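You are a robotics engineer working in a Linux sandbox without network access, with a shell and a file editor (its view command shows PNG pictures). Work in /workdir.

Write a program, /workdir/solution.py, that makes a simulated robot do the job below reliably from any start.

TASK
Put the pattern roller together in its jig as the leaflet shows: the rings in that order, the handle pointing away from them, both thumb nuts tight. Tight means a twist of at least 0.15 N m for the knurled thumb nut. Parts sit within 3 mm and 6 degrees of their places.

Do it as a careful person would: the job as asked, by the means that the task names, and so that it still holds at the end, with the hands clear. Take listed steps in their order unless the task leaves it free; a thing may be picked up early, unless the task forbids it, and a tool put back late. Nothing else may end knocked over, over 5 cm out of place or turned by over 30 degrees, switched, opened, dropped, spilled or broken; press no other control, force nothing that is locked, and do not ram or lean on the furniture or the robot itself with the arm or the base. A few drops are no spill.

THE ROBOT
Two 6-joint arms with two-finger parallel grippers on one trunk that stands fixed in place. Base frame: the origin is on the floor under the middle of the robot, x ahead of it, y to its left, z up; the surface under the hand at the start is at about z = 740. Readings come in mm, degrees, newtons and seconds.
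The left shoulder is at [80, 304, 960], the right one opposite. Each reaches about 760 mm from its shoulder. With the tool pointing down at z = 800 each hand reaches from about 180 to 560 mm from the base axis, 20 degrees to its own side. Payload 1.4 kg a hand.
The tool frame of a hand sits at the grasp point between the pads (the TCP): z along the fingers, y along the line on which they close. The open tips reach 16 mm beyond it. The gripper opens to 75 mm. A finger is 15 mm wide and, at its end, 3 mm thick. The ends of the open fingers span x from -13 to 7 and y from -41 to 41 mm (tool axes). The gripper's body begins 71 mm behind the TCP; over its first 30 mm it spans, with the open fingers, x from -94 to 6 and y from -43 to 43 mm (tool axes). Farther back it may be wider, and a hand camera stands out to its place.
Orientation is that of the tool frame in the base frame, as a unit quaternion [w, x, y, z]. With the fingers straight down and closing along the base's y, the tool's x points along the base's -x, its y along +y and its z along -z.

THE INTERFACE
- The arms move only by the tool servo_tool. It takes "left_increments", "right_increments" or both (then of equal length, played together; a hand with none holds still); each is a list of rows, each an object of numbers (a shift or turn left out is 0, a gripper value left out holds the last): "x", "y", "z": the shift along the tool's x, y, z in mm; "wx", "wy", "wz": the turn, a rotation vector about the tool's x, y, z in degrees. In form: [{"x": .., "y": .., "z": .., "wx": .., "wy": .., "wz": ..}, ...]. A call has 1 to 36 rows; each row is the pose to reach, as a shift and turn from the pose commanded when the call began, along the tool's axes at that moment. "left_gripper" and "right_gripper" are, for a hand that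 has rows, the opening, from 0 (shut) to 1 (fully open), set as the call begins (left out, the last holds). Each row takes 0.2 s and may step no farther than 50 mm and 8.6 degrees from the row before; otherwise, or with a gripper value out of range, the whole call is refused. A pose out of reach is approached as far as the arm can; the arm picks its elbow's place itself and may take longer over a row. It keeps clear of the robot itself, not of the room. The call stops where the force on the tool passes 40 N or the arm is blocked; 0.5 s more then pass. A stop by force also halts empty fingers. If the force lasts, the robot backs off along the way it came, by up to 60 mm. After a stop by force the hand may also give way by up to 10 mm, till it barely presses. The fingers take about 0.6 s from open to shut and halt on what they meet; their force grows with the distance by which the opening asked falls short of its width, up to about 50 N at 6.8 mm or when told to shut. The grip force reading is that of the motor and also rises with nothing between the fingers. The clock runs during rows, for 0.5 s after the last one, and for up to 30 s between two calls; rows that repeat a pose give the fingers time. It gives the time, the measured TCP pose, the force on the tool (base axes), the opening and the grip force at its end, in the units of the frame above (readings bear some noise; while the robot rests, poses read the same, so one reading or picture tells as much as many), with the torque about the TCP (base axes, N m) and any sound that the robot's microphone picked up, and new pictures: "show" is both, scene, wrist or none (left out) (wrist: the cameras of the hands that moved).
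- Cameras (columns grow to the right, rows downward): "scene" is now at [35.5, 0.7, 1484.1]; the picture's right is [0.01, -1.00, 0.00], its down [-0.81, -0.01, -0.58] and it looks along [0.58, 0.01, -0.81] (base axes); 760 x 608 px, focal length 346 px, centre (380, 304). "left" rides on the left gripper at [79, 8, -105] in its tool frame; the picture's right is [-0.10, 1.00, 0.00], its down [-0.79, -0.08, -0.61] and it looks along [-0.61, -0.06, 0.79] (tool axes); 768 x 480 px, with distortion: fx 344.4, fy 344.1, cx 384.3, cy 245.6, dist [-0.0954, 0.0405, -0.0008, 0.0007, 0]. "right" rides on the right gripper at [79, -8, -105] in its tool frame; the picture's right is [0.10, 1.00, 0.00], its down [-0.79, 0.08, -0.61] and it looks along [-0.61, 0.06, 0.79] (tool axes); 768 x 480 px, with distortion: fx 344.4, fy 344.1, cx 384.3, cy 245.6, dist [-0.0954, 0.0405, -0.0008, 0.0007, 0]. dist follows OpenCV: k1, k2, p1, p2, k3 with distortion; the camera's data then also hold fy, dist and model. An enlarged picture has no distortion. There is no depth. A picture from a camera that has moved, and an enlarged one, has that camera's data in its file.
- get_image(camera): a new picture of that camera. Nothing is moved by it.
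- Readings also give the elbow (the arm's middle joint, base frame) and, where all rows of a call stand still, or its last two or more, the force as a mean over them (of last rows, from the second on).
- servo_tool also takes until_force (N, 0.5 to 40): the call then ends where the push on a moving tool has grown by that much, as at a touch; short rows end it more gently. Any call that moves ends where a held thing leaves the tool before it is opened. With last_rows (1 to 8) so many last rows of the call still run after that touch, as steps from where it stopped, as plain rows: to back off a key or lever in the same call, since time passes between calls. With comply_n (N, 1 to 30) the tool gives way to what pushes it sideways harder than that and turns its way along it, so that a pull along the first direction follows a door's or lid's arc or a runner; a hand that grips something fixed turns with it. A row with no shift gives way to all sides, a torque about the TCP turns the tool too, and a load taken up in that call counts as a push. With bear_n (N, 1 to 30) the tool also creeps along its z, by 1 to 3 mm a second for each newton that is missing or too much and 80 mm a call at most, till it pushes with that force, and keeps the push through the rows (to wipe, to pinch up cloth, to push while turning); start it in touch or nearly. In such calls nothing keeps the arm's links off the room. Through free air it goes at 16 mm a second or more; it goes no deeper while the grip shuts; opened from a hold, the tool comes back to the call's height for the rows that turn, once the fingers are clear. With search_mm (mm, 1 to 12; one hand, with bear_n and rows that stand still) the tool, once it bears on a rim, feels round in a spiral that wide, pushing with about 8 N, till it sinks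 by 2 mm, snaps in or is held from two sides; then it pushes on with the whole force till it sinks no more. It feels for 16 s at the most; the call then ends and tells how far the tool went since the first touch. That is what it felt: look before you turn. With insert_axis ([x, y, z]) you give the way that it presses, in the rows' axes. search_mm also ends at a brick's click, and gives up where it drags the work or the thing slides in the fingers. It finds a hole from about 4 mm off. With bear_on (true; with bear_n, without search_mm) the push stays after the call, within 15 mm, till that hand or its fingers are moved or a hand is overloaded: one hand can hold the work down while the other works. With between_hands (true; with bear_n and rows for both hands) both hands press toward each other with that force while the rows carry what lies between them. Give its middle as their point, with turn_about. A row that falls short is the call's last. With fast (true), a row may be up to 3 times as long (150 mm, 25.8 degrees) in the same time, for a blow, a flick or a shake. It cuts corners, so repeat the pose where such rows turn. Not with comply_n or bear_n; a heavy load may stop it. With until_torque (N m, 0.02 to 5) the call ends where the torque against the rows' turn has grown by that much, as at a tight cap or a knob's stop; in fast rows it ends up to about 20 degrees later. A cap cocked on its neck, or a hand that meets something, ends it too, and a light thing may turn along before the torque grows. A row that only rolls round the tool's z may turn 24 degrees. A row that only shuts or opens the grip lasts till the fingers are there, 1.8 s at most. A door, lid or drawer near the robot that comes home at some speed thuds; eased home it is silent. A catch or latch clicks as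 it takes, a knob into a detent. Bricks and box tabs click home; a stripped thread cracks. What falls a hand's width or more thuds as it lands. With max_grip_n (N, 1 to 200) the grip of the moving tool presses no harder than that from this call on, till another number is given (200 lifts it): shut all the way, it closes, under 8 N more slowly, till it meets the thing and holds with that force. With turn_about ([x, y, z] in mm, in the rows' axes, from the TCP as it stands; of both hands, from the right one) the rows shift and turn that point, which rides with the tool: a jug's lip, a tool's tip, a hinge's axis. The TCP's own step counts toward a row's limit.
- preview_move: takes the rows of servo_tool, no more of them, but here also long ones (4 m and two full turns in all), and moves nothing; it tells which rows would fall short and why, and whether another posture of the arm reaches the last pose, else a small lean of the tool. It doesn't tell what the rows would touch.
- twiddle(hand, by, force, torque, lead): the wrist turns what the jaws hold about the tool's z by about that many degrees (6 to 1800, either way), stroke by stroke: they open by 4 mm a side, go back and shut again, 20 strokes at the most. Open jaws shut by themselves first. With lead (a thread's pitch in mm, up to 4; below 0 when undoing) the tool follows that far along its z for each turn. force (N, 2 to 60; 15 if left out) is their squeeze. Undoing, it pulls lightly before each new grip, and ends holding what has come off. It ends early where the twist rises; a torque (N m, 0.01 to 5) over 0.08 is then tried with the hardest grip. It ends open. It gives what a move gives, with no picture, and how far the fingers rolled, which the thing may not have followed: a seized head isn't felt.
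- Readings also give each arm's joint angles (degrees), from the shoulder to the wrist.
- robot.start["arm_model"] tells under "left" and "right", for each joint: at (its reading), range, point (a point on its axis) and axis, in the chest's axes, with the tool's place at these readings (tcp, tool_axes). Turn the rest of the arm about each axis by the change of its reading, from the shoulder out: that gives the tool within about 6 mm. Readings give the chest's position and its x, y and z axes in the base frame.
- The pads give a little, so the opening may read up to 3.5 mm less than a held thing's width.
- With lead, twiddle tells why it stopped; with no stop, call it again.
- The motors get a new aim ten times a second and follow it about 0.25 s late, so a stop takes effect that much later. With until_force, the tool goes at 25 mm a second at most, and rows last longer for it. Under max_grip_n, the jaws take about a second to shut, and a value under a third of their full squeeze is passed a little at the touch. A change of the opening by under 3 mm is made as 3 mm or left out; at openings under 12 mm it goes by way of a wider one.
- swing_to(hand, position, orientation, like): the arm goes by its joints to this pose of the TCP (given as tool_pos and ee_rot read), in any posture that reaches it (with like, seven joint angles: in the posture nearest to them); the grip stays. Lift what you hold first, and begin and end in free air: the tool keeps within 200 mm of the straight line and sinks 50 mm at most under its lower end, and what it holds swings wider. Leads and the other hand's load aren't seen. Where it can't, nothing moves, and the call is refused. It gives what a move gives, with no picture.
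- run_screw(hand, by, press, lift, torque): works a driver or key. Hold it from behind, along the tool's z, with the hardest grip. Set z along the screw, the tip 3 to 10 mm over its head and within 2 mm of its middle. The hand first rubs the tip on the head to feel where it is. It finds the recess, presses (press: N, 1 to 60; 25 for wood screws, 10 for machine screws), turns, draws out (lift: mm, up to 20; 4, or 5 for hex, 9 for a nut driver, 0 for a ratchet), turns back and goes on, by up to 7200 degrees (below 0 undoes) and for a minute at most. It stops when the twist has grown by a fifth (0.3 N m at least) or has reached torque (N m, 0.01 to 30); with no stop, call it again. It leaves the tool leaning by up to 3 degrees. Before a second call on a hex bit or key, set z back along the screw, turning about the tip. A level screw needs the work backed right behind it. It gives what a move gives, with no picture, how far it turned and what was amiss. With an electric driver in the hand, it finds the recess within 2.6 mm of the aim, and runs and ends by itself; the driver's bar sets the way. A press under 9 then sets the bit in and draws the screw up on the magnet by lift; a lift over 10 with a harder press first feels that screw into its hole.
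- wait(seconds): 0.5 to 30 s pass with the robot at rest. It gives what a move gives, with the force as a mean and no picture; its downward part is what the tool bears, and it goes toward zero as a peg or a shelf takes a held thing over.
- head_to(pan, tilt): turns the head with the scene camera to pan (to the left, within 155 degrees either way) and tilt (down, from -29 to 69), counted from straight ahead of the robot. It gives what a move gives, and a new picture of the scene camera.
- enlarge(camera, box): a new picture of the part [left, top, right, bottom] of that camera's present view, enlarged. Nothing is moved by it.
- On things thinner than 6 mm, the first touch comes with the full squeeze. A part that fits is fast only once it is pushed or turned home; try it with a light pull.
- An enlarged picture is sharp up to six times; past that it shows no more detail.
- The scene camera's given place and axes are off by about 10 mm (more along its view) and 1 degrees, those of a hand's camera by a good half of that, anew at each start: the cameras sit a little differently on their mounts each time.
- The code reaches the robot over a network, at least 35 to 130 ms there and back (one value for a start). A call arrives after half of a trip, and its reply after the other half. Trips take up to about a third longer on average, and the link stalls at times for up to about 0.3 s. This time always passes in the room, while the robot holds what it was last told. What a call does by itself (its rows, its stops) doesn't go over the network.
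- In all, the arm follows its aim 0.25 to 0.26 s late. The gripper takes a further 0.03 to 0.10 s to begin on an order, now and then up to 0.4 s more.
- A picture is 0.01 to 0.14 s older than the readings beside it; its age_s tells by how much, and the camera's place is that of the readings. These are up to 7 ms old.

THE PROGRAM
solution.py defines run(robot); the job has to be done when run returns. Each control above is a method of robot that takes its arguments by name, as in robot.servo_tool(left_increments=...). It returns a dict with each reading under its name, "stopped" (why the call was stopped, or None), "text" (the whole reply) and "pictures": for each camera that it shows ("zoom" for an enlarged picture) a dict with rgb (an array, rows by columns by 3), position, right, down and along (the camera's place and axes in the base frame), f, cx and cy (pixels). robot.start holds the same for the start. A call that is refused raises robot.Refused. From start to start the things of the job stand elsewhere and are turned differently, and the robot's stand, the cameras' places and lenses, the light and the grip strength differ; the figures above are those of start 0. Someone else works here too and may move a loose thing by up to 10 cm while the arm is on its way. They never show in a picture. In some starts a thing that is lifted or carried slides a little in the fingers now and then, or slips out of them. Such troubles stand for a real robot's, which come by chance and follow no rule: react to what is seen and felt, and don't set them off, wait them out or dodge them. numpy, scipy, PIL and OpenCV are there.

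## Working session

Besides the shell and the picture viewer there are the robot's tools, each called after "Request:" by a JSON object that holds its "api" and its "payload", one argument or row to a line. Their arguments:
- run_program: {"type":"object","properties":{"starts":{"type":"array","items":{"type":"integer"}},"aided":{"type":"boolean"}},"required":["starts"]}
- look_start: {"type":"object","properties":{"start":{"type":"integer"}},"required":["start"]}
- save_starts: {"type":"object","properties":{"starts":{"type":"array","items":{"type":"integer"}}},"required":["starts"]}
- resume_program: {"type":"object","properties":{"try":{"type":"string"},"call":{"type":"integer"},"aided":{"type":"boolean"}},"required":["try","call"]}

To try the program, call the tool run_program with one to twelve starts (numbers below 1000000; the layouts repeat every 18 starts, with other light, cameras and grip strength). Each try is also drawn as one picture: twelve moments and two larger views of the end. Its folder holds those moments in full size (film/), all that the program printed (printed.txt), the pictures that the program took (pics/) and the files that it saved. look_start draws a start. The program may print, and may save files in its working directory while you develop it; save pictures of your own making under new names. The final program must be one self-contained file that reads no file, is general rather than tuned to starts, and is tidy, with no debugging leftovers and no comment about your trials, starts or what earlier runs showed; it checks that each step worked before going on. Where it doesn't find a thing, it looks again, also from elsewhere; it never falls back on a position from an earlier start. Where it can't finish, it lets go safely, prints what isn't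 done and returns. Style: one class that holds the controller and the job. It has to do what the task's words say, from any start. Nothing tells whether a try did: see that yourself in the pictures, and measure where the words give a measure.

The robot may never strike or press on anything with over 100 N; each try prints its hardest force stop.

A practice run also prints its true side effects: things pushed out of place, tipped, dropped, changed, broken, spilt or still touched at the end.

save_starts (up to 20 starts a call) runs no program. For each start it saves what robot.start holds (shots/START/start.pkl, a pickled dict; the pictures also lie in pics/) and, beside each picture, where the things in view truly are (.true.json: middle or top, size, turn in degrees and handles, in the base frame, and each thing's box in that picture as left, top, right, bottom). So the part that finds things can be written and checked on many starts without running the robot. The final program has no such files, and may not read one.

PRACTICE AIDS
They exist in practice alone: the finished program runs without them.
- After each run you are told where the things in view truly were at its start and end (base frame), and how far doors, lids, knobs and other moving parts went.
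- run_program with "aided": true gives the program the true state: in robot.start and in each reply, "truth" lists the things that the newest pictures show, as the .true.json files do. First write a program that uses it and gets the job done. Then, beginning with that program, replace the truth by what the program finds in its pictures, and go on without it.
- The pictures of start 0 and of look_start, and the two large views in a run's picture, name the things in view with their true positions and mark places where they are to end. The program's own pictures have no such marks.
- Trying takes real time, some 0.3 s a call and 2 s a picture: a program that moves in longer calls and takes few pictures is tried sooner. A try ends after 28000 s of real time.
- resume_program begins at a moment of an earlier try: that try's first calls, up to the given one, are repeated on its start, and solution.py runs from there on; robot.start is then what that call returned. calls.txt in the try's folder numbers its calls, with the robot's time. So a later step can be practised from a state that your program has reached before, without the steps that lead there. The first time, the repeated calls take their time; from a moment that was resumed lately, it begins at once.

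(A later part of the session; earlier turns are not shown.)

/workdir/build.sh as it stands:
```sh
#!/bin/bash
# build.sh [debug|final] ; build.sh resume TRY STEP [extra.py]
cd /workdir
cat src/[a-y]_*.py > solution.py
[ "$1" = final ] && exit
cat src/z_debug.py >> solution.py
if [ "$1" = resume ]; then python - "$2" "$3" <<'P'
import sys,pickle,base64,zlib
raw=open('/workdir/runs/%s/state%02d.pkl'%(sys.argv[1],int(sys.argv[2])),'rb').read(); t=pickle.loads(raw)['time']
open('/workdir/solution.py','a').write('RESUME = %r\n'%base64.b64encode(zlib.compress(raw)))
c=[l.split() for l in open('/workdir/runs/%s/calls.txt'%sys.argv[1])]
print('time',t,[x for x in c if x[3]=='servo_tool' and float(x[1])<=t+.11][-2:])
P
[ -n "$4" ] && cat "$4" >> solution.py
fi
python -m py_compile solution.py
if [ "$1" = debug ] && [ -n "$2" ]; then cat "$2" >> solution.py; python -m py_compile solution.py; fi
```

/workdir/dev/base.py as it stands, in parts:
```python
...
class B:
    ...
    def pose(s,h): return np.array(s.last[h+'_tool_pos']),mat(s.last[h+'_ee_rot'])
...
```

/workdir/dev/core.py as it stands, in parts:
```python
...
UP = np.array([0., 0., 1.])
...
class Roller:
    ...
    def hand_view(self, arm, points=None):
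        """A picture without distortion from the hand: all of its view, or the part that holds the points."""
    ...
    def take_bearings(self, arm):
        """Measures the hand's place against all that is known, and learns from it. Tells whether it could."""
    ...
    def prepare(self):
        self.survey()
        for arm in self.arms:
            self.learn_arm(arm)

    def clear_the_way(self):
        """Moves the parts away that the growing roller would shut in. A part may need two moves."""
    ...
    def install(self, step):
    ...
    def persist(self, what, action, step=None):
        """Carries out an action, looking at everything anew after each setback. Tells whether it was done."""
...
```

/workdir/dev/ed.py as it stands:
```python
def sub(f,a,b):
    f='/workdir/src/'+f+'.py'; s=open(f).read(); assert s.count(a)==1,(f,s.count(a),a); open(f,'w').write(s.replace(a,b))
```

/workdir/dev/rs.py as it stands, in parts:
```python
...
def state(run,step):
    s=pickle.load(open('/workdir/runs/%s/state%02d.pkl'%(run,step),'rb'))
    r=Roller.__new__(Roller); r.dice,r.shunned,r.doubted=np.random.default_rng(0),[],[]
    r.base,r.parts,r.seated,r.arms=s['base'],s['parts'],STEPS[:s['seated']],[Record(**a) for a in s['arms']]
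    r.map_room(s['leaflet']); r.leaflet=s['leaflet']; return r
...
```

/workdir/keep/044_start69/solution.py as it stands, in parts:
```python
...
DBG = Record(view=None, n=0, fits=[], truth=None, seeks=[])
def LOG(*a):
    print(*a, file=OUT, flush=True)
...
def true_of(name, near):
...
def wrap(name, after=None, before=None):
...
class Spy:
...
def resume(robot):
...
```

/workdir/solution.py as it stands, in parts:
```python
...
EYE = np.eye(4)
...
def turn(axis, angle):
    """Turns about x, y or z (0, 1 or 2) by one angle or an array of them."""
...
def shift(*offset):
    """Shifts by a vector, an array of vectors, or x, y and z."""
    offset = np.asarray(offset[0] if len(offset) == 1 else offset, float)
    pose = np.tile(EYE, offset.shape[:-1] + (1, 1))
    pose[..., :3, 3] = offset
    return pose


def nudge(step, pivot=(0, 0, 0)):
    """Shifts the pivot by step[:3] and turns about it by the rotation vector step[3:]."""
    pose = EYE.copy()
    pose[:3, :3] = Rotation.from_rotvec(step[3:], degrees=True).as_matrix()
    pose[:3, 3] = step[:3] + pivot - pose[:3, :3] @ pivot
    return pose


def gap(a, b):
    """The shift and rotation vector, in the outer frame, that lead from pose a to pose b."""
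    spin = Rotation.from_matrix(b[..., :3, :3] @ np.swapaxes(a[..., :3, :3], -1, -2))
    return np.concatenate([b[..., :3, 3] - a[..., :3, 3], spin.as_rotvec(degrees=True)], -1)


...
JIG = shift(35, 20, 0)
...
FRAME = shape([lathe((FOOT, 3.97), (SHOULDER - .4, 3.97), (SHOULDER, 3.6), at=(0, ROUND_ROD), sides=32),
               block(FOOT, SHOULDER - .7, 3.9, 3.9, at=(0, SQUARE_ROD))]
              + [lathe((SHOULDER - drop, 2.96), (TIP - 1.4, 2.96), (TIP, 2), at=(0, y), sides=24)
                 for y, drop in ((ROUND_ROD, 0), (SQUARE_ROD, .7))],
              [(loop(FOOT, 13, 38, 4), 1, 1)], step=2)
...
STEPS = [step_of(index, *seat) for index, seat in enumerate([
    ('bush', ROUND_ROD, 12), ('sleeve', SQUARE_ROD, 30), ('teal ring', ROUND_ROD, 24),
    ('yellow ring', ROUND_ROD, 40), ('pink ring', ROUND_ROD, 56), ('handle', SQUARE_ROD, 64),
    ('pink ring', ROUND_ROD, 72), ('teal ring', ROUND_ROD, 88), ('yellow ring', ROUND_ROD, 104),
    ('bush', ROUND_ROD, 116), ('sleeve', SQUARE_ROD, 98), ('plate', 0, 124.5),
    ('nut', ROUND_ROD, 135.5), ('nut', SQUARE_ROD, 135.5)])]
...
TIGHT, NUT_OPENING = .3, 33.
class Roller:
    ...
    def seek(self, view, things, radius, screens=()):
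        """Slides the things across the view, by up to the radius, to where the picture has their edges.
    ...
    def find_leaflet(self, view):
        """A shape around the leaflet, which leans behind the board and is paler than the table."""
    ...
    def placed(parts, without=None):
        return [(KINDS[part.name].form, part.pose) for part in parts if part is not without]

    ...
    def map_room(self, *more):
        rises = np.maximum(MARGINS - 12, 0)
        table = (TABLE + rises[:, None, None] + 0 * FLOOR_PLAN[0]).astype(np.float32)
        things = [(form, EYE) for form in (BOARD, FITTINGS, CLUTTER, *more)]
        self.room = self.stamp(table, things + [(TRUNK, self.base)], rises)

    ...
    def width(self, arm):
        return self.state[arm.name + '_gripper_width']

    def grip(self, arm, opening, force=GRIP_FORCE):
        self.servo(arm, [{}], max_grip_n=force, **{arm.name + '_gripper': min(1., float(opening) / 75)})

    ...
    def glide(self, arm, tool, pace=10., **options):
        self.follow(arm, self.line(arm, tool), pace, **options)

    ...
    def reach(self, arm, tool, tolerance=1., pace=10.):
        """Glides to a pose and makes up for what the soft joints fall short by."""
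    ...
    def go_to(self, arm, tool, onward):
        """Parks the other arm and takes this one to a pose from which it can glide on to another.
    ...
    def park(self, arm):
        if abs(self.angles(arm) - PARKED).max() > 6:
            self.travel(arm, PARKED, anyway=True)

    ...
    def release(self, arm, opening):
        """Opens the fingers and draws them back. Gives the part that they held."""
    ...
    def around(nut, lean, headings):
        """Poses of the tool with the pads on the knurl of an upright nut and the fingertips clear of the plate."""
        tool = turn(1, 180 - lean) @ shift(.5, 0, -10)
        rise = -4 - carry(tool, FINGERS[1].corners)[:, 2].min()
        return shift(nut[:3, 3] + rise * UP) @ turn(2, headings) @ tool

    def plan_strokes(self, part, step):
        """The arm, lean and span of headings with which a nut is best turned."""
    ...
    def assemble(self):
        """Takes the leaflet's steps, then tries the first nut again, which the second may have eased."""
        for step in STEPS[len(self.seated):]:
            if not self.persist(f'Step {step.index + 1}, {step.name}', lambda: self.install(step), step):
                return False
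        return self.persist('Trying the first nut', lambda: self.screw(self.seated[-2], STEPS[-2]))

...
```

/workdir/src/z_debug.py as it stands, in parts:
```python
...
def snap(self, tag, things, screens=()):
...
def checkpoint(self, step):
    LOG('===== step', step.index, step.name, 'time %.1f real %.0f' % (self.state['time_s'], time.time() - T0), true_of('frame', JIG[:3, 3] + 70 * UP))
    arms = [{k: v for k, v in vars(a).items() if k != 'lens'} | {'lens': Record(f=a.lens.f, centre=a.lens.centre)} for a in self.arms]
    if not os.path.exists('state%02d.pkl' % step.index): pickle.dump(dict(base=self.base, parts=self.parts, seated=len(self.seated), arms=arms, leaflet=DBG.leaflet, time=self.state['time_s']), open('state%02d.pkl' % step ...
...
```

```bash
cd /workdir/dev && python - <<'P'
from ed import sub
sub('i_look', '''    def survey(self, step=None):
        """Parks the arms and finds the board and the loose parts with the scene camera, also a step's on its rod."""
        for arm in self.arms:''', '''    def overview(self):
        """Parks the arms and gives the scene camera's view, placed by where it shows the board."""
        for arm in self.arms:''')
sub('i_look', '''            self.map_room(self.find_leaflet(view))
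        earlier, self.parts''', '''            self.map_room(self.find_leaflet(view))
        return view

    def find_lean(self, view):
        """How the frame, with the parts on it, has tipped in its jig; None if it stands upright."""
        things = [(FRAME, JIG), *self.placed(self.seated)]
        scores = [self.seek(view, [(form, lean @ pose) for form, pose in things], 1)[0] for lean in FRAME_LEANS]
        lean = FRAME_LEANS[np.argmax(scores)]
        return lean if max(scores) > .45 and abs(gap(EYE, lean)[4]) > 3.5 else None

    def survey(self, step=None):
        """Sees that the frame stands upright and finds the loose parts, also a step's on its rod."""
        view = self.overview()
        lean = self.find_lean(view) if self.seated else None
        if lean is not None:
            self.stand_up(lean)
            view = self.overview()
            if self.find_lean(view) is not None:
                raise RuntimeError('the frame leans in its jig')
        earlier, self.parts''')
sub('b_models', '''LYING = turn(1, 90)
''', '''FRAME_LEANS = [nudge(np.r_[0, 0, 0, 0, angle, 0], JIG[:3, 3] + (13 * np.sign(angle), 0, 0)) for angle in range(-16, 17)]
LYING = turn(1, 90)
''')
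sub('k_nuts', '''    def sight_nut(self''', '''    def visit_nut(self, part, step):
        """Takes the hand that can best turn a nut to just above it, and gives the plan for its strokes."""
        for _ in range(6):
            plan = self.plan_strokes(part, step)
            first, last = self.around(part.pose, plan.lean, plan.headings[[0, -1]])
            self.grip(plan.arm, NUT_OPENING)
            if plan.quality and self.go_to(plan.arm, first @ shift(0, 0, -25), last):
                return plan
        raise RuntimeError('no hand can turn it')

    def stand_up(self, lean):
        """Takes the leaning frame by the end of its round rod and leads it upright."""
        print('The frame leans in its jig and is stood up.')
        step = STEPS[-2]
        plan = self.visit_nut(Record(pose=lean @ step.pose), step)
        arm, tool = plan.arm, self.around(step.pose, plan.lean, plan.headings[0])
        self.reach(arm, lean @ tool, 1.5, 5.)
        self.grip(arm, 0, 15)
        if self.width(arm) > 2:
            self.glide(arm, tool, 3., pushing=True)
        self.release(arm, NUT_OPENING)

    def sight_nut(self''')
sub('k_nuts', '''        for _ in range(6):
            plan = self.plan_strokes(part, step)
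            arm, (first, last) = plan.arm, self.around(part.pose, plan.lean, plan.headings[[0, -1]])
            self.grip(arm, NUT_OPENING)
            if plan.quality and self.go_to(arm, first @ shift(0, 0, -25), last):
                break
        else:
            raise RuntimeError('no hand can turn it')
        height = top''', '''        plan = self.visit_nut(part, step)
        arm = plan.arm
        height = top''')
sub('z_debug', "wrap('thread');", "wrap('find_lean', lambda self, r, view: '%s scores %s' % (r if r is None else gap(EYE, r)[4], (np.array(DBG.seeks) * 100).round().astype(int)), rod_before)\nwrap('stand_up', lambda self, r, lean: true_of('nut', STEPS[12].pose[:3, 3]) + ' done')\nwrap('thread');")
P
cd .. && ./build.sh final && awk 'length>120' solution.py; ./build.sh resume 043_start69 12 >/dev/null; cat >> solution.py <<'P'

def run(robot):
    self = resume(Spy(robot))
    try:
        self.survey(STEPS[12])
        print(self.assemble())
        for arm in self.arms: self.park(arm)
    except Exception:
        LOG(traceback.format_exc()); print('CRASH', traceback.format_exc().splitlines()[-1])
P
```

```text
(no output)
```

Request:
{"api": "resume_program", "payload": {
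  "try": "runs/041_start69",
  "call": 878,
  "aided": true
}}

```text
start 69: the program ran to its end; ended at 1341 s after 274 calls; force stops 0; side effects: none; picture: runs/045_start69/film.png
truly, at the start (base frame, mm): white bush middle [611.0, 175.0, 756.0], turned 103.0 degrees; teal pattern ring middle [416.0, 399.0, 760.0], turned 145.0 degrees; yellow pattern ring middle [496.0, 216.0, 760.0], turned -180.0 degrees; pink pattern ring middle [579.0, 278.0, 760.0], turned 47.0 degrees; pink pattern ring middle [399.0, 206.0, 760.0], turned -116.0 degrees; teal pattern ring middle [597.0, 424.0, 760.0], turned -52.0 degrees; yellow pattern ring middle [329.0, 254.0, 757.0], turned 90.0 degrees; white bush middle [445.0, -45.0, 756.0], turned -167.0 degrees; black sleeve middle [475.0, -232.0, 774.0], turned -4.0 degrees; black sleeve middle [341.0, -100.0, 774.0], turned 105.0 degrees; wooden handle middle [510.0, -131.0, 764.0], turned -93.0 degrees; side plate middle [450.0, -130.0, 761.0], turned -87.0 degrees; knurled thumb nut middle [572.0, 28.0, 759.0], turned -116.0 degrees; knurled thumb nut middle [514.0, -10.0, 759.0], turned 71.0 degrees; roller project board middle [485.0, 70.0, 753.0], turned -90.0 degrees; roller frame middle [520.0, 90.0, 823.0], turned -90.0 degrees
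truly, at the end (base frame, mm): white bush middle [520.0, 115.0, 868.0], turned 84.0 degrees; teal pattern ring middle [521.0, 115.0, 776.0], turned 75.0 degrees; yellow pattern ring middle [520.0, 115.0, 792.0], turned 120.0 degrees; pink pattern ring middle [520.0, 115.0, 808.0], turned -13.0 degrees; pink pattern ring middle [520.0, 115.0, 824.0], turned -76.0 degrees; teal pattern ring middle [520.0, 115.0, 840.0], turned -143.0 degrees; yellow pattern ring middle [520.0, 115.0, 856.0], turned 40.0 degrees; white bush middle [521.0, 115.0, 764.0], turned 130.0 degrees; black sleeve middle [520.0, 66.0, 850.0], turned 5.0 degrees; black sleeve middle [520.0, 65.0, 782.0], turned -123.0 degrees; wooden handle middle [520.0, 14.0, 816.0], turned -90.0 degrees; side plate middle [520.0, 90.0, 877.0], turned -90.0 degrees; knurled thumb nut middle [520.0, 115.0, 888.0], turned -173.0 degrees; knurled thumb nut middle [520.0, 65.0, 888.0], turned 60.0 degrees
The frame leans in its jig and is stood up.
True
```

```bash
cd /workdir && cp final_v9.py solution.py; mkdir -p keep/045; cp runs/045_start69/out.txt runs/045_start69/*.pkl keep/045/; grep -v "travel\|check_aim\|check_hold" runs/045_start69/out.txt | cut -c1-230
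```

```text
 945.9 find_lean: 9.0 scores [17 21 15 10 12 13 16 21 20 19 25 28 24 26 32 25 23 27 30 31 34 43 45 48 62 67 57 43 34 30 25 20 21] 
 945.9 plan_strokes: q1.72 left lean 25 [ 10. -40.] 
 957.7 reach: miss [ 3.3  0.7 -1.2  0.2 -0.2  0.1] 
       release at [ 36.5  44.9 149.4] h10 l24 r1 
 964.8 stand_up: TRUE [  0.  25. 136.] t0 y41.0 done 
 969.9 find_lean: None scores [19 21 18 20 26 20 17 19 27 26 33 36 37 48 52 47 64 63 42 38 34 28 27 20 21 26 17 14 19 17 20 20 16] 
 969.9 find_on_rod: 1.0599595666803623 score 0.85 at seat 0.85 median 0.39 #1 TRUE [  0.  25. 136.] t0 y41.0 [96 96 96]
 969.9 survey: #2 nut [ 35.  45. 137.]; nut [-114. -308.    7.] [93 54 45]
===== step 12 nut time 969.9 real 48 
 969.9 plan_strokes: q2.09 left lean 30 [ 30. -70.] 
 977.0 take_bearings: left True off [-0.8 -0.9  2.1 -0.2 -0.5 -0.8] bias [ 0.5 -0.8  0.8] q3 61 v [-21. -11.   8.] [86]
 977.0 find_on_rod: 0.6534972071600862 score 0.85 at seat 0.85 median 0.21 #3 TRUE [  0.  25. 136.] t0 y41.0 [93 92 20]
 977.0 sight_nut: height 0.65 [93 92 20]
 990.8 stroke: (45, 4.0) (100.0, False) | at [  1.1  26.3 141. ] h-69 l30 r0 T [ 9. -1.  4.] F [ 3. -2.  1.] w 22.1 None TRUE [ 0.  0. 71.] t0 y-90.0 | TRUE [  0.  25. 136.] t0 y-56.0 
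1002.5 stroke: (45, 4.0) (100.0, False) | at [  0.7  25.5 142.1] h-69 l29 r0 T [ 8.  0. 11.] F [-4.  0.  0.] w 22.6 None TRUE [ 0.  0. 71.] t0 y-91.0 | TRUE [  0.  25. 136.] t0 y-154.0 
1009.6 stroke: (45, 4.0) (15.0, True) | at [  0.8  25.6 142.4] h15 l31 r-0 T [8. 2. 3.] F [ 1. -2.  1.] w 22.6 stopped in row 5 (left hand): the torque grew by t TRUE [ 0.  0. 71.] t0 y-90.0 | TRUE [  0.  25. 136.] t0 y-169.0 
1009.6 take_bearings: left True off [-1.1 -0.5  1.3 -0.5  0.   0. ] bias [-0.3 -0.8  1.3] q3 59 v [-22. -12.  10.] [86]
1009.6 find_on_rod: 0.19827647939095527 score 0.85 at seat 0.85 median 0.21 #4 TRUE [  0.  25. 136.] t0 y-169.0 [93 93 22]
1009.6 sight_nut: height 0.20 [93 93 22]
===== step 13 nut time 1011.4 real 172 TRUE [ 0.  0. 71.] t0 y-90.0
       plan nut left q0.95 open 39 [-115.  -303.6   17.9] h-80 l40 r-0 
1017.8 take_bearings: left True off [-1.6  1.   1.4 -0.3 -0.1  0. ] bias [-0.5  0.3  0.7] q3 67 v [-21. -12.  10.] [96]
1017.8 inspect: nut [-114.2 -307.8    7.1] ax[-0. -0.] yaw0.5 moved [ 0.1  0.  -0.   0.   0.  -0. ] #5 TRUE [-114. -307.    7.] t0 y84.0 [92 91]
1019.9 inspect: nut [-113.1 -307.2    7.1] ax[-0.  0.] yaw0.5 moved [ 1.1  0.6  0.  -0.  -0.   0. ] #6 TRUE [-114. -307.    7.] t0 y84.0 [90 91]
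1031.7 take_bearings: left True off [ 0.7 -1.8 -0.3  0.   0.1 -0.1] bias [ 0.  -0.9 -0.1] q3 65 v [-21. -12.  10.] [86]
       release at [ 33.2  -1.  155.1] h-70 l39 r-0 [ 34.9  -5.6 144.5] ax[-0.  0.] yaw10.0
1046.8 find_on_rod: 6.054697573664754 score 0.73 at seat 0.09 median 0.21 #17 TRUE [  0. -25. 142.] t0 y86.0 [18 88 30]
1046.8 plan_strokes: q1.84 left lean 30 [ 20. -70.] 
1052.5 take_bearings: left True off [ 1.2  0.6 -0.4  0.4  0.3  0.1] bias [ 0.6 -0.5 -0. ] q3 52 v [-21. -12.  10.] [86]
1052.5 find_on_rod: 6.060064891664979 score 0.83 at seat 0.16 median 0.26 #18 TRUE [  0. -25. 142.] t0 y86.0 [32 96 96]
1052.5 sight_nut: height 6.06 [32 96 96]
1063.9 stroke: (15, 8.0) (90.0, False) | at [ -0.4 -24.  146.7] h-70 l30 r-0 T [5. 0. 1.] F [-5.  0. -1.] w 21.8 None TRUE [ 0.  1. 71.] t1 y-91.0 | TRUE [  0. -25. 141.] t0 y-3.0 
1073.5 stroke: (15, 8.0) (90.0, False) | at [ -1.3 -23.5 147.2] h-70 l30 r0 T [10.  8.  4.] F [ 5. -2.  0.] w 21.8 None TRUE [-1.  0. 71.] t1 y-91.0 | TRUE [  0. -25. 141.] t0 y-92.0 
1083.2 stroke: (15, 8.0) (90.0, False) | at [ -1.  -24.3 147.4] h-70 l29 r0 T [-1. -4.  4.] F [-8.  2. -4.] w 21.8 None TRUE [ 0.  0. 71.] t0 y-91.0 | TRUE [  0. -25. 141.] t0 y178.0 
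1093.0 stroke: (15, 8.0) (90.0, False) | at [  0.2 -24.3 147.8] h-69 l30 r0 T [ 4. -4.  4.] F [ 1. -2.  0.] w 21.8 None TRUE [ 0.  0. 71.] t0 y-91.0 | TRUE [  0. -25. 141.] t0 y89.0 
1093.0 take_bearings: left True off [-0.9 -1.   0.7 -0.1 -0.1 -0.3] bias [ 0.2 -1.2  0.4] q3 50 v [-21. -12.  10.] [78 77 77]
1093.0 find_on_rod: 5.071926757561869 score 0.83 at seat 0.13 median 0.19 #19 TRUE [  0. -25. 141.] t0 y89.0 [96 36 20]
1093.0 sight_nut: height 5.07 [96 36 20]
1104.1 stroke: (15, 8.0) (90.0, False) | at [  0.4 -26.  147.2] h-70 l30 r-0 T [8. 2. 8.] F [ 4. -2.  1.] w 21.8 None TRUE [ 0.  0. 71.] t0 y-91.0 | TRUE [  0. -25. 140.] t0 y-2.0 
1114.5 stroke: (15, 8.0) (90.0, False) | at [ -0.2 -23.8 146.4] h-69 l30 r0 T [1. 2. 2.] F [-6.  0. -0.] w 21.8 None TRUE [ 0.  1. 71.] t1 y-91.0 | TRUE [  0. -25. 140.] t0 y-91.0 
1124.1 stroke: (15, 8.0) (90.0, False) | at [ -0.3 -25.5 146.7] h-70 l30 r-0 T [-2. -4.  3.] F [-6.  2. -1.] w 21.8 None TRUE [ 0.  0. 71.] t0 y-91.0 | TRUE [  0. -25. 140.] t0 y179.0 
1134.9 stroke: (15, 8.0) (90.0, False) | at [ -0.3 -23.5 146.8] h-69 l30 r0 T [0. 3. 4.] F [ 2. -2. -1.] w 21.8 None TRUE [ 0.  1. 72.] t1 y-91.0 | TRUE [  0. -25. 140.] t0 y89.0 
1134.9 take_bearings: left True off [-0.   0.5  0.6  0.1  0.  -0. ] bias [ 0.5 -0.4  0.6] q3 50 v [-21. -12.  10.] [78 78 78]
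1134.9 find_on_rod: 4.068862493268796 score 0.86 at seat 0.11 median 0.19 #20 TRUE [  0. -25. 140.] t0 y89.0 [19 93 93]
1134.9 sight_nut: height 4.07 [19 93 93]
1146.9 stroke: (15, 8.0) (90.0, False) | at [ -0.6 -23.7 144.6] h-69 l29 r-0 T [ 5. -3.  2.] F [-5.  2. -2.] w 22.1 None TRUE [-1.  1. 72.] t1 y-91.0 | TRUE [  0. -25. 139.] t0 y-1.0 
1156.7 stroke: (15, 8.0) (90.0, False) | at [ -0.  -24.7 145.4] h-70 l30 r-0 T [ 4. -3.  2.] F [-6.  1. -0.] w 21.8 None TRUE [ 0.  0. 71.] t0 y-91.0 | TRUE [  0. -25. 139.] t0 y-92.0 
1166.2 stroke: (15, 8.0) (90.0, False) | at [  0.3 -25.4 146.2] h-70 l30 r0 T [-4. -6.  7.] F [-10.   3.  -1.] w 21.8 None TRUE [ 0.  0. 71.] t0 y-90.0 | TRUE [  0. -25. 139.] t0 y178.0 
1175.8 stroke: (15, 8.0) (90.0, False) | at [  0.1 -24.5 145.1] h-70 l30 r-0 T [ 3. -3.  7.] F [-6.  0. -2.] w 21.8 None TRUE [ 0.  0. 71.] t0 y-91.0 | TRUE [  0. -25. 139.] t0 y88.0 
1175.8 take_bearings: left True off [-0.9 -0.3 -0.   0.2  0.1 -0.2] bias [ 0.1 -0.5  0.4] q3 49 v [-21. -12.  10.] [79 79 80]
1175.8 find_on_rod: 3.0392143932583906 score 0.88 at seat 0.45 median 0.24 #21 TRUE [  0. -25. 139.] t0 y88.0 [33 95 95]
1175.8 sight_nut: height 3.04 [33 95 95]
1187.7 stroke: (15, 8.0) (90.0, False) | at [ -0.6 -25.9 144.9] h-70 l30 r0 T [ 5. -4. 10.] F [-10.   2.  -1.] w 21.8 None TRUE [ 0.  0. 71.] t0 y-91.0 | TRUE [  0. -25. 138.] t0 y-2.0 
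1197.4 stroke: (15, 8.0) (90.0, False) | at [ -0.3 -25.2 144.5] h-70 l30 r-0 T [-1. -6.  8.] F [-9.  2. -5.] w 21.8 None TRUE [ 0.  1. 71.] t1 y-91.0 | TRUE [  0. -25. 138.] t0 y-92.0 
1207.0 stroke: (15, 8.0) (90.0, False) | at [ -0.9 -25.4 144.1] h-69 l30 r0 T [-3.  8.  4.] F [ 4. -1.  0.] w 21.8 None TRUE [-1.  1. 71.] t1 y-91.0 | TRUE [  0. -25. 138.] t0 y178.0 
1216.8 stroke: (15, 8.0) (90.0, False) | at [ -0.1 -24.  144.1] h-69 l30 r-0 T [ 3. -1.  2.] F [-6.  2. -2.] w 21.8 None TRUE [ 0.  0. 71.] t0 y-91.0 | TRUE [  0. -25. 138.] t0 y89.0 
1216.8 take_bearings: left True off [-0.6 -0.3  0.4 -0.   0.  -0.1] bias [ 0.1 -0.7  0.1] q3 51 v [-21. -12.  10.] [79 79 79]
1216.8 find_on_rod: 2.054790147471664 score 0.88 at seat 0.85 median 0.23 #22 TRUE [  0. -25. 138.] t0 y89.0 [96 35 24]
1216.8 sight_nut: height 2.05 [96 35 24]
1227.6 stroke: (15, 8.0) (90.0, False) | at [ -1.1 -24.5 142.7] h-70 l29 r0 T [ 0. -2.  5.] F [-8.  2. -4.] w 21.8 None TRUE [ 0.  1. 71.] t0 y-91.0 | TRUE [  0. -25. 137.] t0 y-2.0 
1237.5 stroke: (15, 8.0) (90.0, False) | at [  0.4 -25.5 143. ] h-70 l30 r0 T [5. 7. 4.] F [ 8. -4.  4.] w 21.8 None TRUE [ 0.  0. 71.] t0 y-91.0 | TRUE [  0. -25. 137.] t0 y-92.0 
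1247.3 stroke: (15, 8.0) (90.0, False) | at [  0.1 -25.1 143.6] h-70 l30 r-1 T [ 2. -5.  5.] F [-6.  0.  0.] w 21.8 None TRUE [ 0.  1. 71.] t1 y-91.0 | TRUE [  0. -25. 137.] t0 y178.0 
1256.9 stroke: (15, 8.0) (90.0, False) | at [ -0.1 -24.6 143.5] h-70 l30 r-0 T [-2. -6.  6.] F [-9.  2. -2.] w 21.8 None TRUE [ 0.  0. 71.] t0 y-91.0 | TRUE [  0. -25. 137.] t0 y88.0 
1256.9 take_bearings: left True off [-0.4 -0.  -0.5  0.2  0.1 -0.3] bias [ 0.2 -0.6 -0.4] q3 50 v [-21. -12.  10.] [79 79 79]
1256.9 find_on_rod: 1.0204937142479764 score 0.87 at seat 0.86 median 0.22 #23 TRUE [  0. -25. 137.] t0 y88.0 [21 95 95]
1256.9 sight_nut: height 1.02 [21 95 95]
1270.1 stroke: (45, 4.0) (90.0, False) | at [ -0.2 -24.6 142.3] h-70 l30 r0 T [ 4. -4.  1.] F [-5.  1. -0.] w 21.3 None TRUE [ 0.  0. 71.] t0 y-91.0 | TRUE [  0. -25. 136.] t0 y-2.0 
1281.1 stroke: (45, 4.0) (90.0, False) | at [ -0.1 -25.1 142.5] h-69 l30 r-0 T [-9. -3.  2.] F [-6.  2. -0.] w 21.3 None TRUE [ 0.  0. 71.] t0 y-91.0 | TRUE [  0. -25. 136.] t0 y-91.0 
1292.0 stroke: (45, 4.0) (90.0, False) | at [ -0.  -25.4 142.7] h-69 l30 r-0 T [-5. -3.  2.] F [-6.  1. -2.] w 21.3 None TRUE [ 0.  0. 71.] t0 y-91.0 | TRUE [  0. -25. 136.] t0 y179.0 
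1304.0 stroke: (45, 4.0) (90.0, False) | at [  0.8 -25.6 141.8] h-69 l30 r-0 T [ 1. -5. 13.] F [-6.  0. -2.] w 21.3 None TRUE [ 0.  0. 71.] t0 y-91.0 | TRUE [  0. -25. 136.] t0 y89.0 
1304.0 take_bearings: left True off [-0.7  0.1  1.1  0.1 -0.1 -0.2] bias [-0.1 -0.2  0.5] q3 52 v [-21. -12.  10.] [80 79 79]
1304.0 find_on_rod: 0.11831499004037482 score 0.85 at seat 0.85 median 0.23 #24 TRUE [  0. -25. 136.] t0 y89.0 [93 92]
1304.0 sight_nut: height 0.12 [97 93 92]
1315.0 stroke: (45, 4.0) (25.0, True) | at [  1.8 -25.2 141.9] h-5 l30 r-0 T [ 1. -8. -1.] F [-3.  1. -1.] w 21.3 stopped in row 8 (left hand): the torque grew by t TRUE [ 0.  0. 71.] t0 y-90.0 | TRUE [  0. -25. 136.] t0 y64.0 
1315.0 take_bearings: left True off [-0.7  0.2 -0.1  0.1 -0.  -0.1] bias [-0.1  0.2  0.2] q3 50 v [-21. -12.  10.] [86]
1315.0 find_on_rod: 0.023822681451036942 score 0.86 at seat 0.86 median 0.21 #25 TRUE [  0. -25. 136.] t0 y64.0 [92 92]
1315.0 sight_nut: height 0.02 [96 92 92]
1323.2 stroke: (45, 4.0) (27.5, True) | at [  2.1 -25.4 141.5] h-7 l31 r-0 T [  4. -10. -10.] F [-4.  3.  0.] w 21.3 stopped in row 9 (left hand): the torque grew by t TRUE [ 0.  0. 71.] t0 y-89.0 | TRUE [  0. -25. 136.] t0 y61.0 
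1323.2 take_bearings: left True off [-0.1 -0.5  0.4 -0.1  0.1  0.1] bias [ 0.2 -0.1  0.2] q3 50 v [-21. -12.  10.] [85]
1323.2 find_on_rod: -0.03697881332638531 score 0.83 at seat 0.83 median 0.19 #26 TRUE [  0. -25. 136.] t0 y61.0 [90 90]
1323.2 sight_nut: height -0.04 [94 90 90]
1324.9 plan_strokes: q2.04 left lean 30 [ 30. -70.] 
1327.7 take_bearings: left True off [-0.6 -0.1 -0.3 -0.1  0.3  0.4] bias [ 0.3 -0.1 -0.4] q3 56 v [-21. -12.  10.] [88]
1327.7 find_on_rod: 0.2783669594200546 score 0.82 at seat 0.82 median 0.18 #27 TRUE [  0.  25. 136.] t0 y-167.0 [93 93]
1327.7 sight_nut: height 0.28 [96 93 93]
1335.1 stroke: (45, 4.0) (5.0, True) | at [  0.5  25.2 141. ] h26 l30 r-1 T [ 5. -3.  4.] F [-3.  1.  0.] w 21.3 stopped in row 3 (left hand): the torque grew by t TRUE [ 0.  1. 71.] t0 y-90.0 | TRUE [  0.  25. 136.] t0 y-173.0 
1335.1 take_bearings: left True off [-0.8  0.3  0.7 -0.4 -0.   0.4] bias [-0.1  0.   0.2] q3 59 v [-21. -12.  10.] [90]
1335.1 find_on_rod: 0.20278336838887867 score 0.84 at seat 0.84 median 0.17 #28 TRUE [  0.  25. 136.] t0 y-173.0 [90 90 22]
1335.1 sight_nut: height 0.20 [90 90 22]
```

```bash
cd /workdir/dev && python - <<'P'
from ed import sub
sub('k_nuts', "if self.width(arm) > 2:", "if self.width(arm) > 1:")
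P
cat > lean3.py <<'P'

def tip(self, angle):
    step, lean = STEPS[-2], FRAME_LEANS[16 + angle]
    plan = self.visit_nut(Record(pose=step.pose), step)
    arm, tool = plan.arm, self.around(step.pose, plan.lean, plan.headings[0])
    self.take_bearings(arm)
    self.reach(arm, tool, 1.5, 5.)
    self.grip(arm, 0, 15)
    LOG('TIP width', self.width(arm))
    self.glide(arm, lean @ tool, 3., pushing=True)
    LOG('TIP', angle, true_of('frame', JIG[:3, 3] + 70 * UP), self.state[arm.name + '_wrist_force'])
    self.release(arm, NUT_OPENING)
    self.grip(arm, 0, 15); LOG('empty width', self.width(arm)); self.grip(arm, 38)
    LOG('TIP released', true_of('frame', JIG[:3, 3] + 70 * UP))
def run(robot):
    self = Roller(Spy(robot))
    try:
        self.prepare(); self.clear_the_way()
        for step in STEPS[:12]:
            self.persist('step', lambda: self.install(step), step)
            if step.index in (0, 1, 3): self.find_lean(self.overview())
            for angle in {4: (14,), 8: (-13, 13), 11: (-11,)}.get(step.index, ()):
                tip(self, angle)
                try: self.survey(STEPS[step.index + 1])
                except RuntimeError as e: LOG('SURVEY', e); self.survey(STEPS[step.index + 1])
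                LOG('AFTER', true_of('frame', JIG[:3, 3] + 70 * UP))
        for arm in self.arms: self.park(arm)
    except Exception:
        LOG(traceback.format_exc()); print('CRASH', traceback.format_exc().splitlines()[-1])
P
cd .. && ./build.sh debug dev/lean3.py
```

```text
(no output)
```

Request:
{"api": "run_program", "payload": {
  "starts": [5],
  "aided": true
}}

```text
start 5: the program ran to its end; ended at 5400 s after 3910 calls; force stops 0; side effects: pb frame tipped; pb frame was pushed out of place; picture: runs/046_start5/film.png
truly, at the start (base frame, mm): white bush middle [307.0, 98.0, 756.0], turned -147.0 degrees; teal pattern ring middle [520.0, 287.0, 760.0], turned -128.0 degrees; yellow pattern ring middle [463.0, 127.0, 760.0], turned 38.0 degrees; pink pattern ring middle [477.0, 198.0, 760.0], turned 76.0 degrees; pink pattern ring middle [241.0, 139.0, 760.0], turned -16.0 degrees; teal pattern ring middle [282.0, 356.0, 760.0], turned -131.0 degrees; yellow pattern ring middle [277.0, 226.0, 760.0], turned -40.0 degrees; white bush middle [362.0, 28.0, 756.0], turned 169.0 degrees; black sleeve middle [264.0, -154.0, 774.0], turned -9.0 degrees; black sleeve middle [450.0, -327.0, 774.0], turned 103.0 degrees; wooden handle middle [410.0, -181.0, 764.0], turned -93.0 degrees; side plate middle [350.0, -180.0, 761.0], turned -87.0 degrees; knurled thumb nut middle [476.0, -11.0, 759.0], turned -126.0 degrees; knurled thumb nut middle [481.0, -69.0, 759.0], turned -68.0 degrees; roller frame middle [420.0, 40.0, 823.0], turned -90.0 degrees; roller project board middle [385.0, 20.0, 753.0], turned -90.0 degrees
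truly, at the end (base frame, mm): white bush middle [444.0, 82.0, 774.0], turned 81.0 degrees; teal pattern ring middle [458.0, 80.0, 773.0], turned 81.0 degrees; yellow pattern ring middle [400.0, 56.0, 768.0], turned 140.0 degrees; pink pattern ring middle [328.0, 58.0, 760.0], turned 62.0 degrees; pink pattern ring middle [490.0, 74.0, 772.0], turned -106.0 degrees; teal pattern ring middle [354.0, 55.0, 773.0], turned -42.0 degrees; yellow pattern ring middle [474.0, 77.0, 772.0], turned 72.0 degrees; white bush middle [362.0, 28.0, 756.0], turned 169.0 degrees; black sleeve middle [462.0, 29.0, 768.0], turned -106.0 degrees; black sleeve middle [433.0, -14.0, 768.0], turned -43.0 degrees; wooden handle middle [476.0, -38.0, 765.0], turned -139.0 degrees; side plate middle [409.0, 42.0, 784.0], turned 76.0 degrees; knurled thumb nut middle [476.0, -11.0, 759.0], turned -125.0 degrees; knurled thumb nut middle [482.0, -69.0, 759.0], turned -69.0 degrees; teal t-shirt middle [579.0, -496.0, 772.0], its own corners (two of the hem, then the upper outer ends) [[491.0, -504.0, 742.0], [564.0, -491.0, 741.0], [624.0, -594.0, 741.0], [520.0, -420.0, 741.0]], the middle of its top edge [666.0, -519.0, 742.0], 21% lying open; spotted cloth middle [582.0, 521.0, 755.0], its own corners [[718.0, 591.0, 741.0], [503.0, 601.0, 741.0], [455.0, 443.0, 741.0], [698.0, 453.0, 742.0]], 38% lying open
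step: it is not where it was
step: it is not to be seen on its rod
step: it is not to be seen on its rod
step: it is not to be seen on its rod
step: it is not to be seen on its rod
step: no hand can take it to its seat
step: no hand can take it to its seat
step: it is not where it was
step: no hand can take it to its seat
step: it is nowhere to be seen
step: no hand can take it to its seat
step: it is not to be seen on its rod
step: it is not to be seen on its rod
step: it is not to be seen on its rod
step: it is not to be seen on its rod
step: it is not to be seen on its rod
step: it is not to be seen on its rod
step: it is not to be seen on its rod
step: it is not to be seen on its rod
step: it is not to be seen on its rod
step: it is not to be seen on its rod
step: it is not to be seen on its rod
step: it is not to be seen on its rod
step: it is not to be seen on its rod
step: it is not to be seen on its rod
step: it is not to be seen on its rod
step: it is not to be seen on its rod
step: it is not to be seen on its rod
step: it is not to be seen on its rod
step: it is not where it was
step: it is not where it was
step: it is not to be seen on its rod
step: it is not where it was
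step: it is not where it was
step: it is not where it was
step: it is not where it was
step: it is nowhere to be seen
step: it is nowhere to be seen
step: no hand can take it to its seat
step: no hand can take it to its seat
step: no hand can take it to its seat
step: it is not where it was
step: it is not where it was
step: it is not where it was
step: it is not where it was
step: no hand can take it to its seat
step: no hand can take it to its seat
step: it is not where it was
step: it is nowhere to be seen
step: no hand can take it to its seat
step: no hand can take it to its seat
step: it is not to be seen on its rod
step: it is not to be seen on its rod
step: it is not where it was
step: it is not where it was
step: it is not to be seen on its rod
step: it is not where it was
step: it is not where it was
step: no hand can take it to its seat
step: it is not where it was
step: no hand can take it to its seat
step: it is not to be seen on its rod
step: no hand can take it to its seat
step: no hand can take it to its seat
step: no hand can take it to its seat
step: it is nowhere to be seen
step: it is nowhere to be seen
step: it is nowhere to be seen
step: it is nowhere to be seen
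step: it is nowhere to be seen
step: it is nowhere to be seen
```

```bash
cd /workdir && cp final_v9.py solution.py; mkdir -p keep/046; cp runs/046_start5/out.txt runs/046_start5/*.pkl keep/046/; grep -n "TIP\|find_lean\|AFTER\|=====\|SOUND\|empty\|SURVEY" runs/046_start5/out.txt | cut -c1-200 | head -24; grep -c find_lean runs/046_start5/out.txt;  grep find_lean runs/046_start5/out.txt | grep -vc None
```

```text
46:===== step 0 bush time 91.7 real 89 
79: 167.6 find_lean: None scores [49 48 47 50 49 51 54 56 55 61 62 62 61 62 63 66 71 67 63 62 58 55 50 47 41 38 36 34 33 29 33 29 28] 
80:===== step 1 sleeve time 167.6 real 181 
105: 219.7 find_lean: None scores [43 42 42 42 46 44 45 47 48 50 52 57 58 61 61 63 66 67 66 64 56 51 46 44 35 34 33 31 30 28 30 25 23] 
106:===== step 2 teal ring time 219.7 real 244 
130:===== step 3 yellow ring time 263.0 real 306 TRUE [ 0.  0. 71.] t0 y-91.0
156: 319.1 find_lean: None scores [25 24 24 22 24 26 26 34 36 41 50 54 58 61 67 66 75 70 65 59 46 39 31 29 20 20 21 19 20 20 15 13 14] 
157:===== step 4 pink ring time 319.1 real 388 
172: 335.8 find_lean: None scores [23 25 23 21 24 23 28 34 36 40 49 55 58 62 67 65 75 69 64 58 45 38 31 28 21 22 22 21 22 20 15 14 14] 
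177:===== step 4 pink ring time 335.8 real 416 
208:TIP width 5.0
210:TIP 14 TRUE [30. -2. 70.] t26 y-90.0 [1.4, 1.7, -0.6]
212:empty width 0.0
213:TIP released TRUE [78.  0. 15.] t100 y-90.0
222: 417.4 find_lean: None scores [ 9  7 13 13 13 12  9 12  9 10 13 12 10 10  9  9  9  9 10 10 12  9 10  9  8 11 12 12  8 13 12 16 19] 
227:AFTER TRUE [78.  0. 15.] t100 y-90.0
228:===== step 5 handle time 417.4 real 548 TRUE [78.  0. 15.] t100 y-90.0
281: 487.9 find_lean: None scores [ 5  6 10  9 11  8  6  7  8  6  8  9  7  7  5  5  6  6 10  6  8  7  7  8  7 12 10 10 10 11 10 13 16] 
285:===== step 5 handle time 487.9 real 623 
331: 559.9 find_lean: None scores [ 5  5  8  9  7  6  7  9  9  8 10 10 10  8  5  6  8  9  8  5  7  7  7  8  6 12 11 10 10 13 13 18 19] 
336:===== step 5 handle time 559.9 real 720 
376: 662.7 find_lean: None scores [ 9 12 13 16 13 13  8 10 12 12 13 13 13 12 10  8  7 13 10  6  7  7 10 12  5  7 12 13  8 17 13 17 19] 
381:===== step 5 handle time 662.7 real 861 
422: 753.8 find_lean: None scores [ 3  9 11 13 11 12  8  9  8  8 10 10  9 14  9  8  7 11  7 12  8  6  5  9  8  9 12 11 11 14 12 15 21] 
71
0
```

```bash
cd /workdir && grep find_lean runs/046_start5/out.txt | python -c "
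import sys,re
print([max(map(int,re.findall(r'-?\d+',l.split('scores')[1]))) for l in sys.stdin])"
cd dev && python - <<'P'
from ed import sub
sub('i_look', '''        """How the frame, with the parts on it, has tipped in its jig; None if it stands upright."""
        things = [(FRAME, JIG), *self.placed(self.seated)]
        scores = [self.seek(view, [(form, lean @ pose) for form, pose in things], 1)[0] for lean in FRAME_LEANS]
        lean = FRAME_LEANS[np.argmax(scores)]
        return lean if max(scores) > .45 and abs(gap(EYE, lean)[4]) > 3.5 else None
''', '''        """How the frame has tipped in its jig, or None if it is so near upright that it rights itself."""
        things = [(FRAME, JIG), *self.placed(self.seated)]
        scores = [self.seek(view, [(form, lean @ pose) for form, pose in things], 1)[0] for lean in TIPPED]
        if max(scores) < .3:
            raise RuntimeError("the frame doesn't stand in its jig")
        lean = TIPPED[np.argmax(scores)]
        return lean if abs(gap(EYE, lean)[4]) > 5.5 else None
''')
sub('b_models', '''FRAME_LEANS = [nudge(np.r_[0, 0, 0, 0, angle, 0], JIG[:3, 3] + (13 * np.sign(angle), 0, 0)) for angle in range(-16, 17)]
''', '''# The frame stands loose in its jig, and can tip over either long edge of its foot.
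TIPPED = [nudge(np.r_[0, 0, 0, 0, angle, 0], JIG[:3, 3] + (13 * np.sign(angle), 0, 0)) for angle in range(-14, 15)]
''')
P
sed -i 's/^LYING = turn(1, 90)$//' ../src/b_models.py && python - <<'P'
s=open('/workdir/src/b_models.py').read()
s=s.replace("# The frame stands loose","LYING = turn(1, 90)\n# The frame stands loose").replace("range(-14, 15)]\n\n\n\n","range(-14, 15)]\n\n\n")
open('/workdir/src/b_models.py','w').write(s)
P
head -16 ../src/b_models.py
cat > lean3.py <<'P'

def tip(self, angle):
    step, lean = STEPS[-2], TIPPED[14 + angle]
    plan = self.visit_nut(Record(pose=step.pose), step)
    arm, tool = plan.arm, self.around(step.pose, plan.lean, plan.headings[0])
    self.take_bearings(arm)
    self.reach(arm, tool, 1.5, 5.)
    self.grip(arm, 0, 15)
    LOG('TIP width', self.width(arm))
    for a in range(np.sign(angle) * 3, angle + np.sign(angle), np.sign(angle) * 3):
        self.glide(arm, TIPPED[14 + a] @ tool, 3., pushing=True)
        self.hand_view(arm)
        LOG('TIP', a, true_of('frame', JIG[:3, 3] + 70 * UP), true_of('pink', JIG[:3, 3] + 62 * UP), self.state[arm.name + '_wrist_force'], self.width(arm), snap(self, 'tip', [(FRAME, TIPPED[14 + a] @ JIG)]))
    self.release(arm, NUT_OPENING)
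    self.hand_view(arm)
    LOG('TIP released', true_of('frame', JIG[:3, 3] + 70 * UP), true_of('pink', JIG[:3, 3] + 62 * UP))
def run(robot):
    self = resume(Spy(robot))
    try:
        for step in STEPS[4:12]:
            if not self.persist('step', lambda: self.install(step), step): return
            for angle in {4: (9,), 8: (-9, 9), 11: (-9,)}.get(step.index, ()):
                tip(self, angle)
                self.survey(STEPS[step.index + 1])
                LOG('AFTER', true_of('frame', JIG[:3, 3] + 70 * UP), true_of('pink', JIG[:3, 3] + 62 * UP))
        checkpoint(self, STEPS[12])
    except Exception:
        LOG(traceback.format_exc()); print('CRASH', traceback.format_exc().splitlines()[-1])
P
cd .. && ./build.sh resume 046_start5 4 dev/lean3.py
```

```text
[71, 67, 75, 75, 19, 16, 19, 19, 21, 18, 18, 19, 18, 18, 16, 16, 15, 14, 14, 15, 15, 14, 13, 13, 15, 13, 14, 15, 14, 14, 14, 16, 15, 14, 14, 13, 14, 14, 14, 15, 14, 17, 15, 16, 17, 17, 13, 14, 13, 14, 14, 14, 13, 13, 13, 13, 11, 13, 14, 14, 14, 13, 15, 13, 14, 13, 12, 14, 13, 12, 13]


# The work: heights above the board, and the parts' shapes. The board's own height is a first guess.
BOARD_HEIGHT, TABLE, FOOT, SHOULDER, TIP = 752., -12., 8., 120.8, 141.8
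JIG = shift(35, 20, 0)
ROUND_ROD, SQUARE_ROD = 25., -25.
ROD_ENDS = carry(JIG, np.array([(0, y, z) for y in (-33, 33) for z in (100, TIP + 3)]))
LYING = turn(1, 90)
# The frame stands loose in its jig, and can tip over either long edge of its foot.
TIPPED = [nudge(np.r_[0, 0, 0, 0, angle, 0], JIG[:3, 3] + (13 * np.sign(angle), 0, 0)) for angle in range(-14, 15)]


def both_faces(half, loops):
    return [(points + side * half * UP, side, weight) for side in (1, -1) for points, weight in loops]


time 319.1 [['284', '313.0', 's', 'servo_tool'], ['287', '318.0', 's', 'servo_tool']]
```

Request:
{"api": "resume_program", "payload": {
  "try": "runs/046_start5",
  "call": 287,
  "aided": true
}}

```text
start 5: the program ran to its end; ended at 902 s after 578 calls; force stops 0; side effects: none; picture: runs/047_start5/film.png
truly, at the start (base frame, mm): white bush middle [307.0, 98.0, 756.0], turned -147.0 degrees; teal pattern ring middle [520.0, 287.0, 760.0], turned -128.0 degrees; yellow pattern ring middle [463.0, 127.0, 760.0], turned 38.0 degrees; pink pattern ring middle [477.0, 198.0, 760.0], turned 76.0 degrees; pink pattern ring middle [241.0, 139.0, 760.0], turned -16.0 degrees; teal pattern ring middle [282.0, 356.0, 760.0], turned -131.0 degrees; yellow pattern ring middle [277.0, 226.0, 760.0], turned -40.0 degrees; white bush middle [362.0, 28.0, 756.0], turned 169.0 degrees; black sleeve middle [264.0, -154.0, 774.0], turned -9.0 degrees; black sleeve middle [450.0, -327.0, 774.0], turned 103.0 degrees; wooden handle middle [410.0, -181.0, 764.0], turned -93.0 degrees; side plate middle [350.0, -180.0, 761.0], turned -87.0 degrees; knurled thumb nut middle [476.0, -11.0, 759.0], turned -126.0 degrees; knurled thumb nut middle [481.0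, -69.0, 759.0], turned -68.0 degrees; roller frame middle [420.0, 40.0, 823.0], turned -90.0 degrees; roller project board middle [385.0, 20.0, 753.0], turned -90.0 degrees
truly, at the end (base frame, mm): white bush middle [420.0, 66.0, 764.0], turned 78.0 degrees; teal pattern ring middle [420.0, 66.0, 776.0], turned 144.0 degrees; yellow pattern ring middle [420.0, 65.0, 856.0], turned -52.0 degrees; pink pattern ring middle [420.0, 66.0, 824.0], turned -14.0 degrees; pink pattern ring middle [420.0, 66.0, 808.0], turned -27.0 degrees; teal pattern ring middle [420.0, 66.0, 840.0], turned -172.0 degrees; yellow pattern ring middle [420.0, 66.0, 792.0], turned 160.0 degrees; white bush middle [420.0, 66.0, 868.0], turned 148.0 degrees; black sleeve middle [421.0, 16.0, 782.0], turned 50.0 degrees; black sleeve middle [420.0, 15.0, 851.0], turned 137.0 degrees; wooden handle middle [420.0, -36.0, 815.0], turned -90.0 degrees; side plate middle [420.0, 40.0, 877.0], turned -90.0 degrees; knurled thumb nut middle [476.0, -11.0, 759.0], turned -126.0 degrees; knurled thumb nut middle [481.0, -69.0, 759.0], turned -69.0 degrees; teal t-shirt middle [579.0, -496.0, 772.0], its own corners (two of the hem, then the upper outer ends) [[491.0, -504.0, 742.0], [564.0, -491.0, 741.0], [624.0, -594.0, 741.0], [520.0, -420.0, 741.0]], the middle of its top edge [666.0, -519.0, 742.0], 21% lying open; spotted cloth middle [582.0, 521.0, 755.0], its own corners [[718.0, 591.0, 741.0], [503.0, 601.0, 741.0], [455.0, 443.0, 741.0], [698.0, 453.0, 742.0]], 38% lying open
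step: it is not where it was
The frame leans in its jig and is stood up.
The frame leans in its jig and is stood up.
The frame leans in its jig and is stood up.
The frame leans in its jig and is stood up.
```

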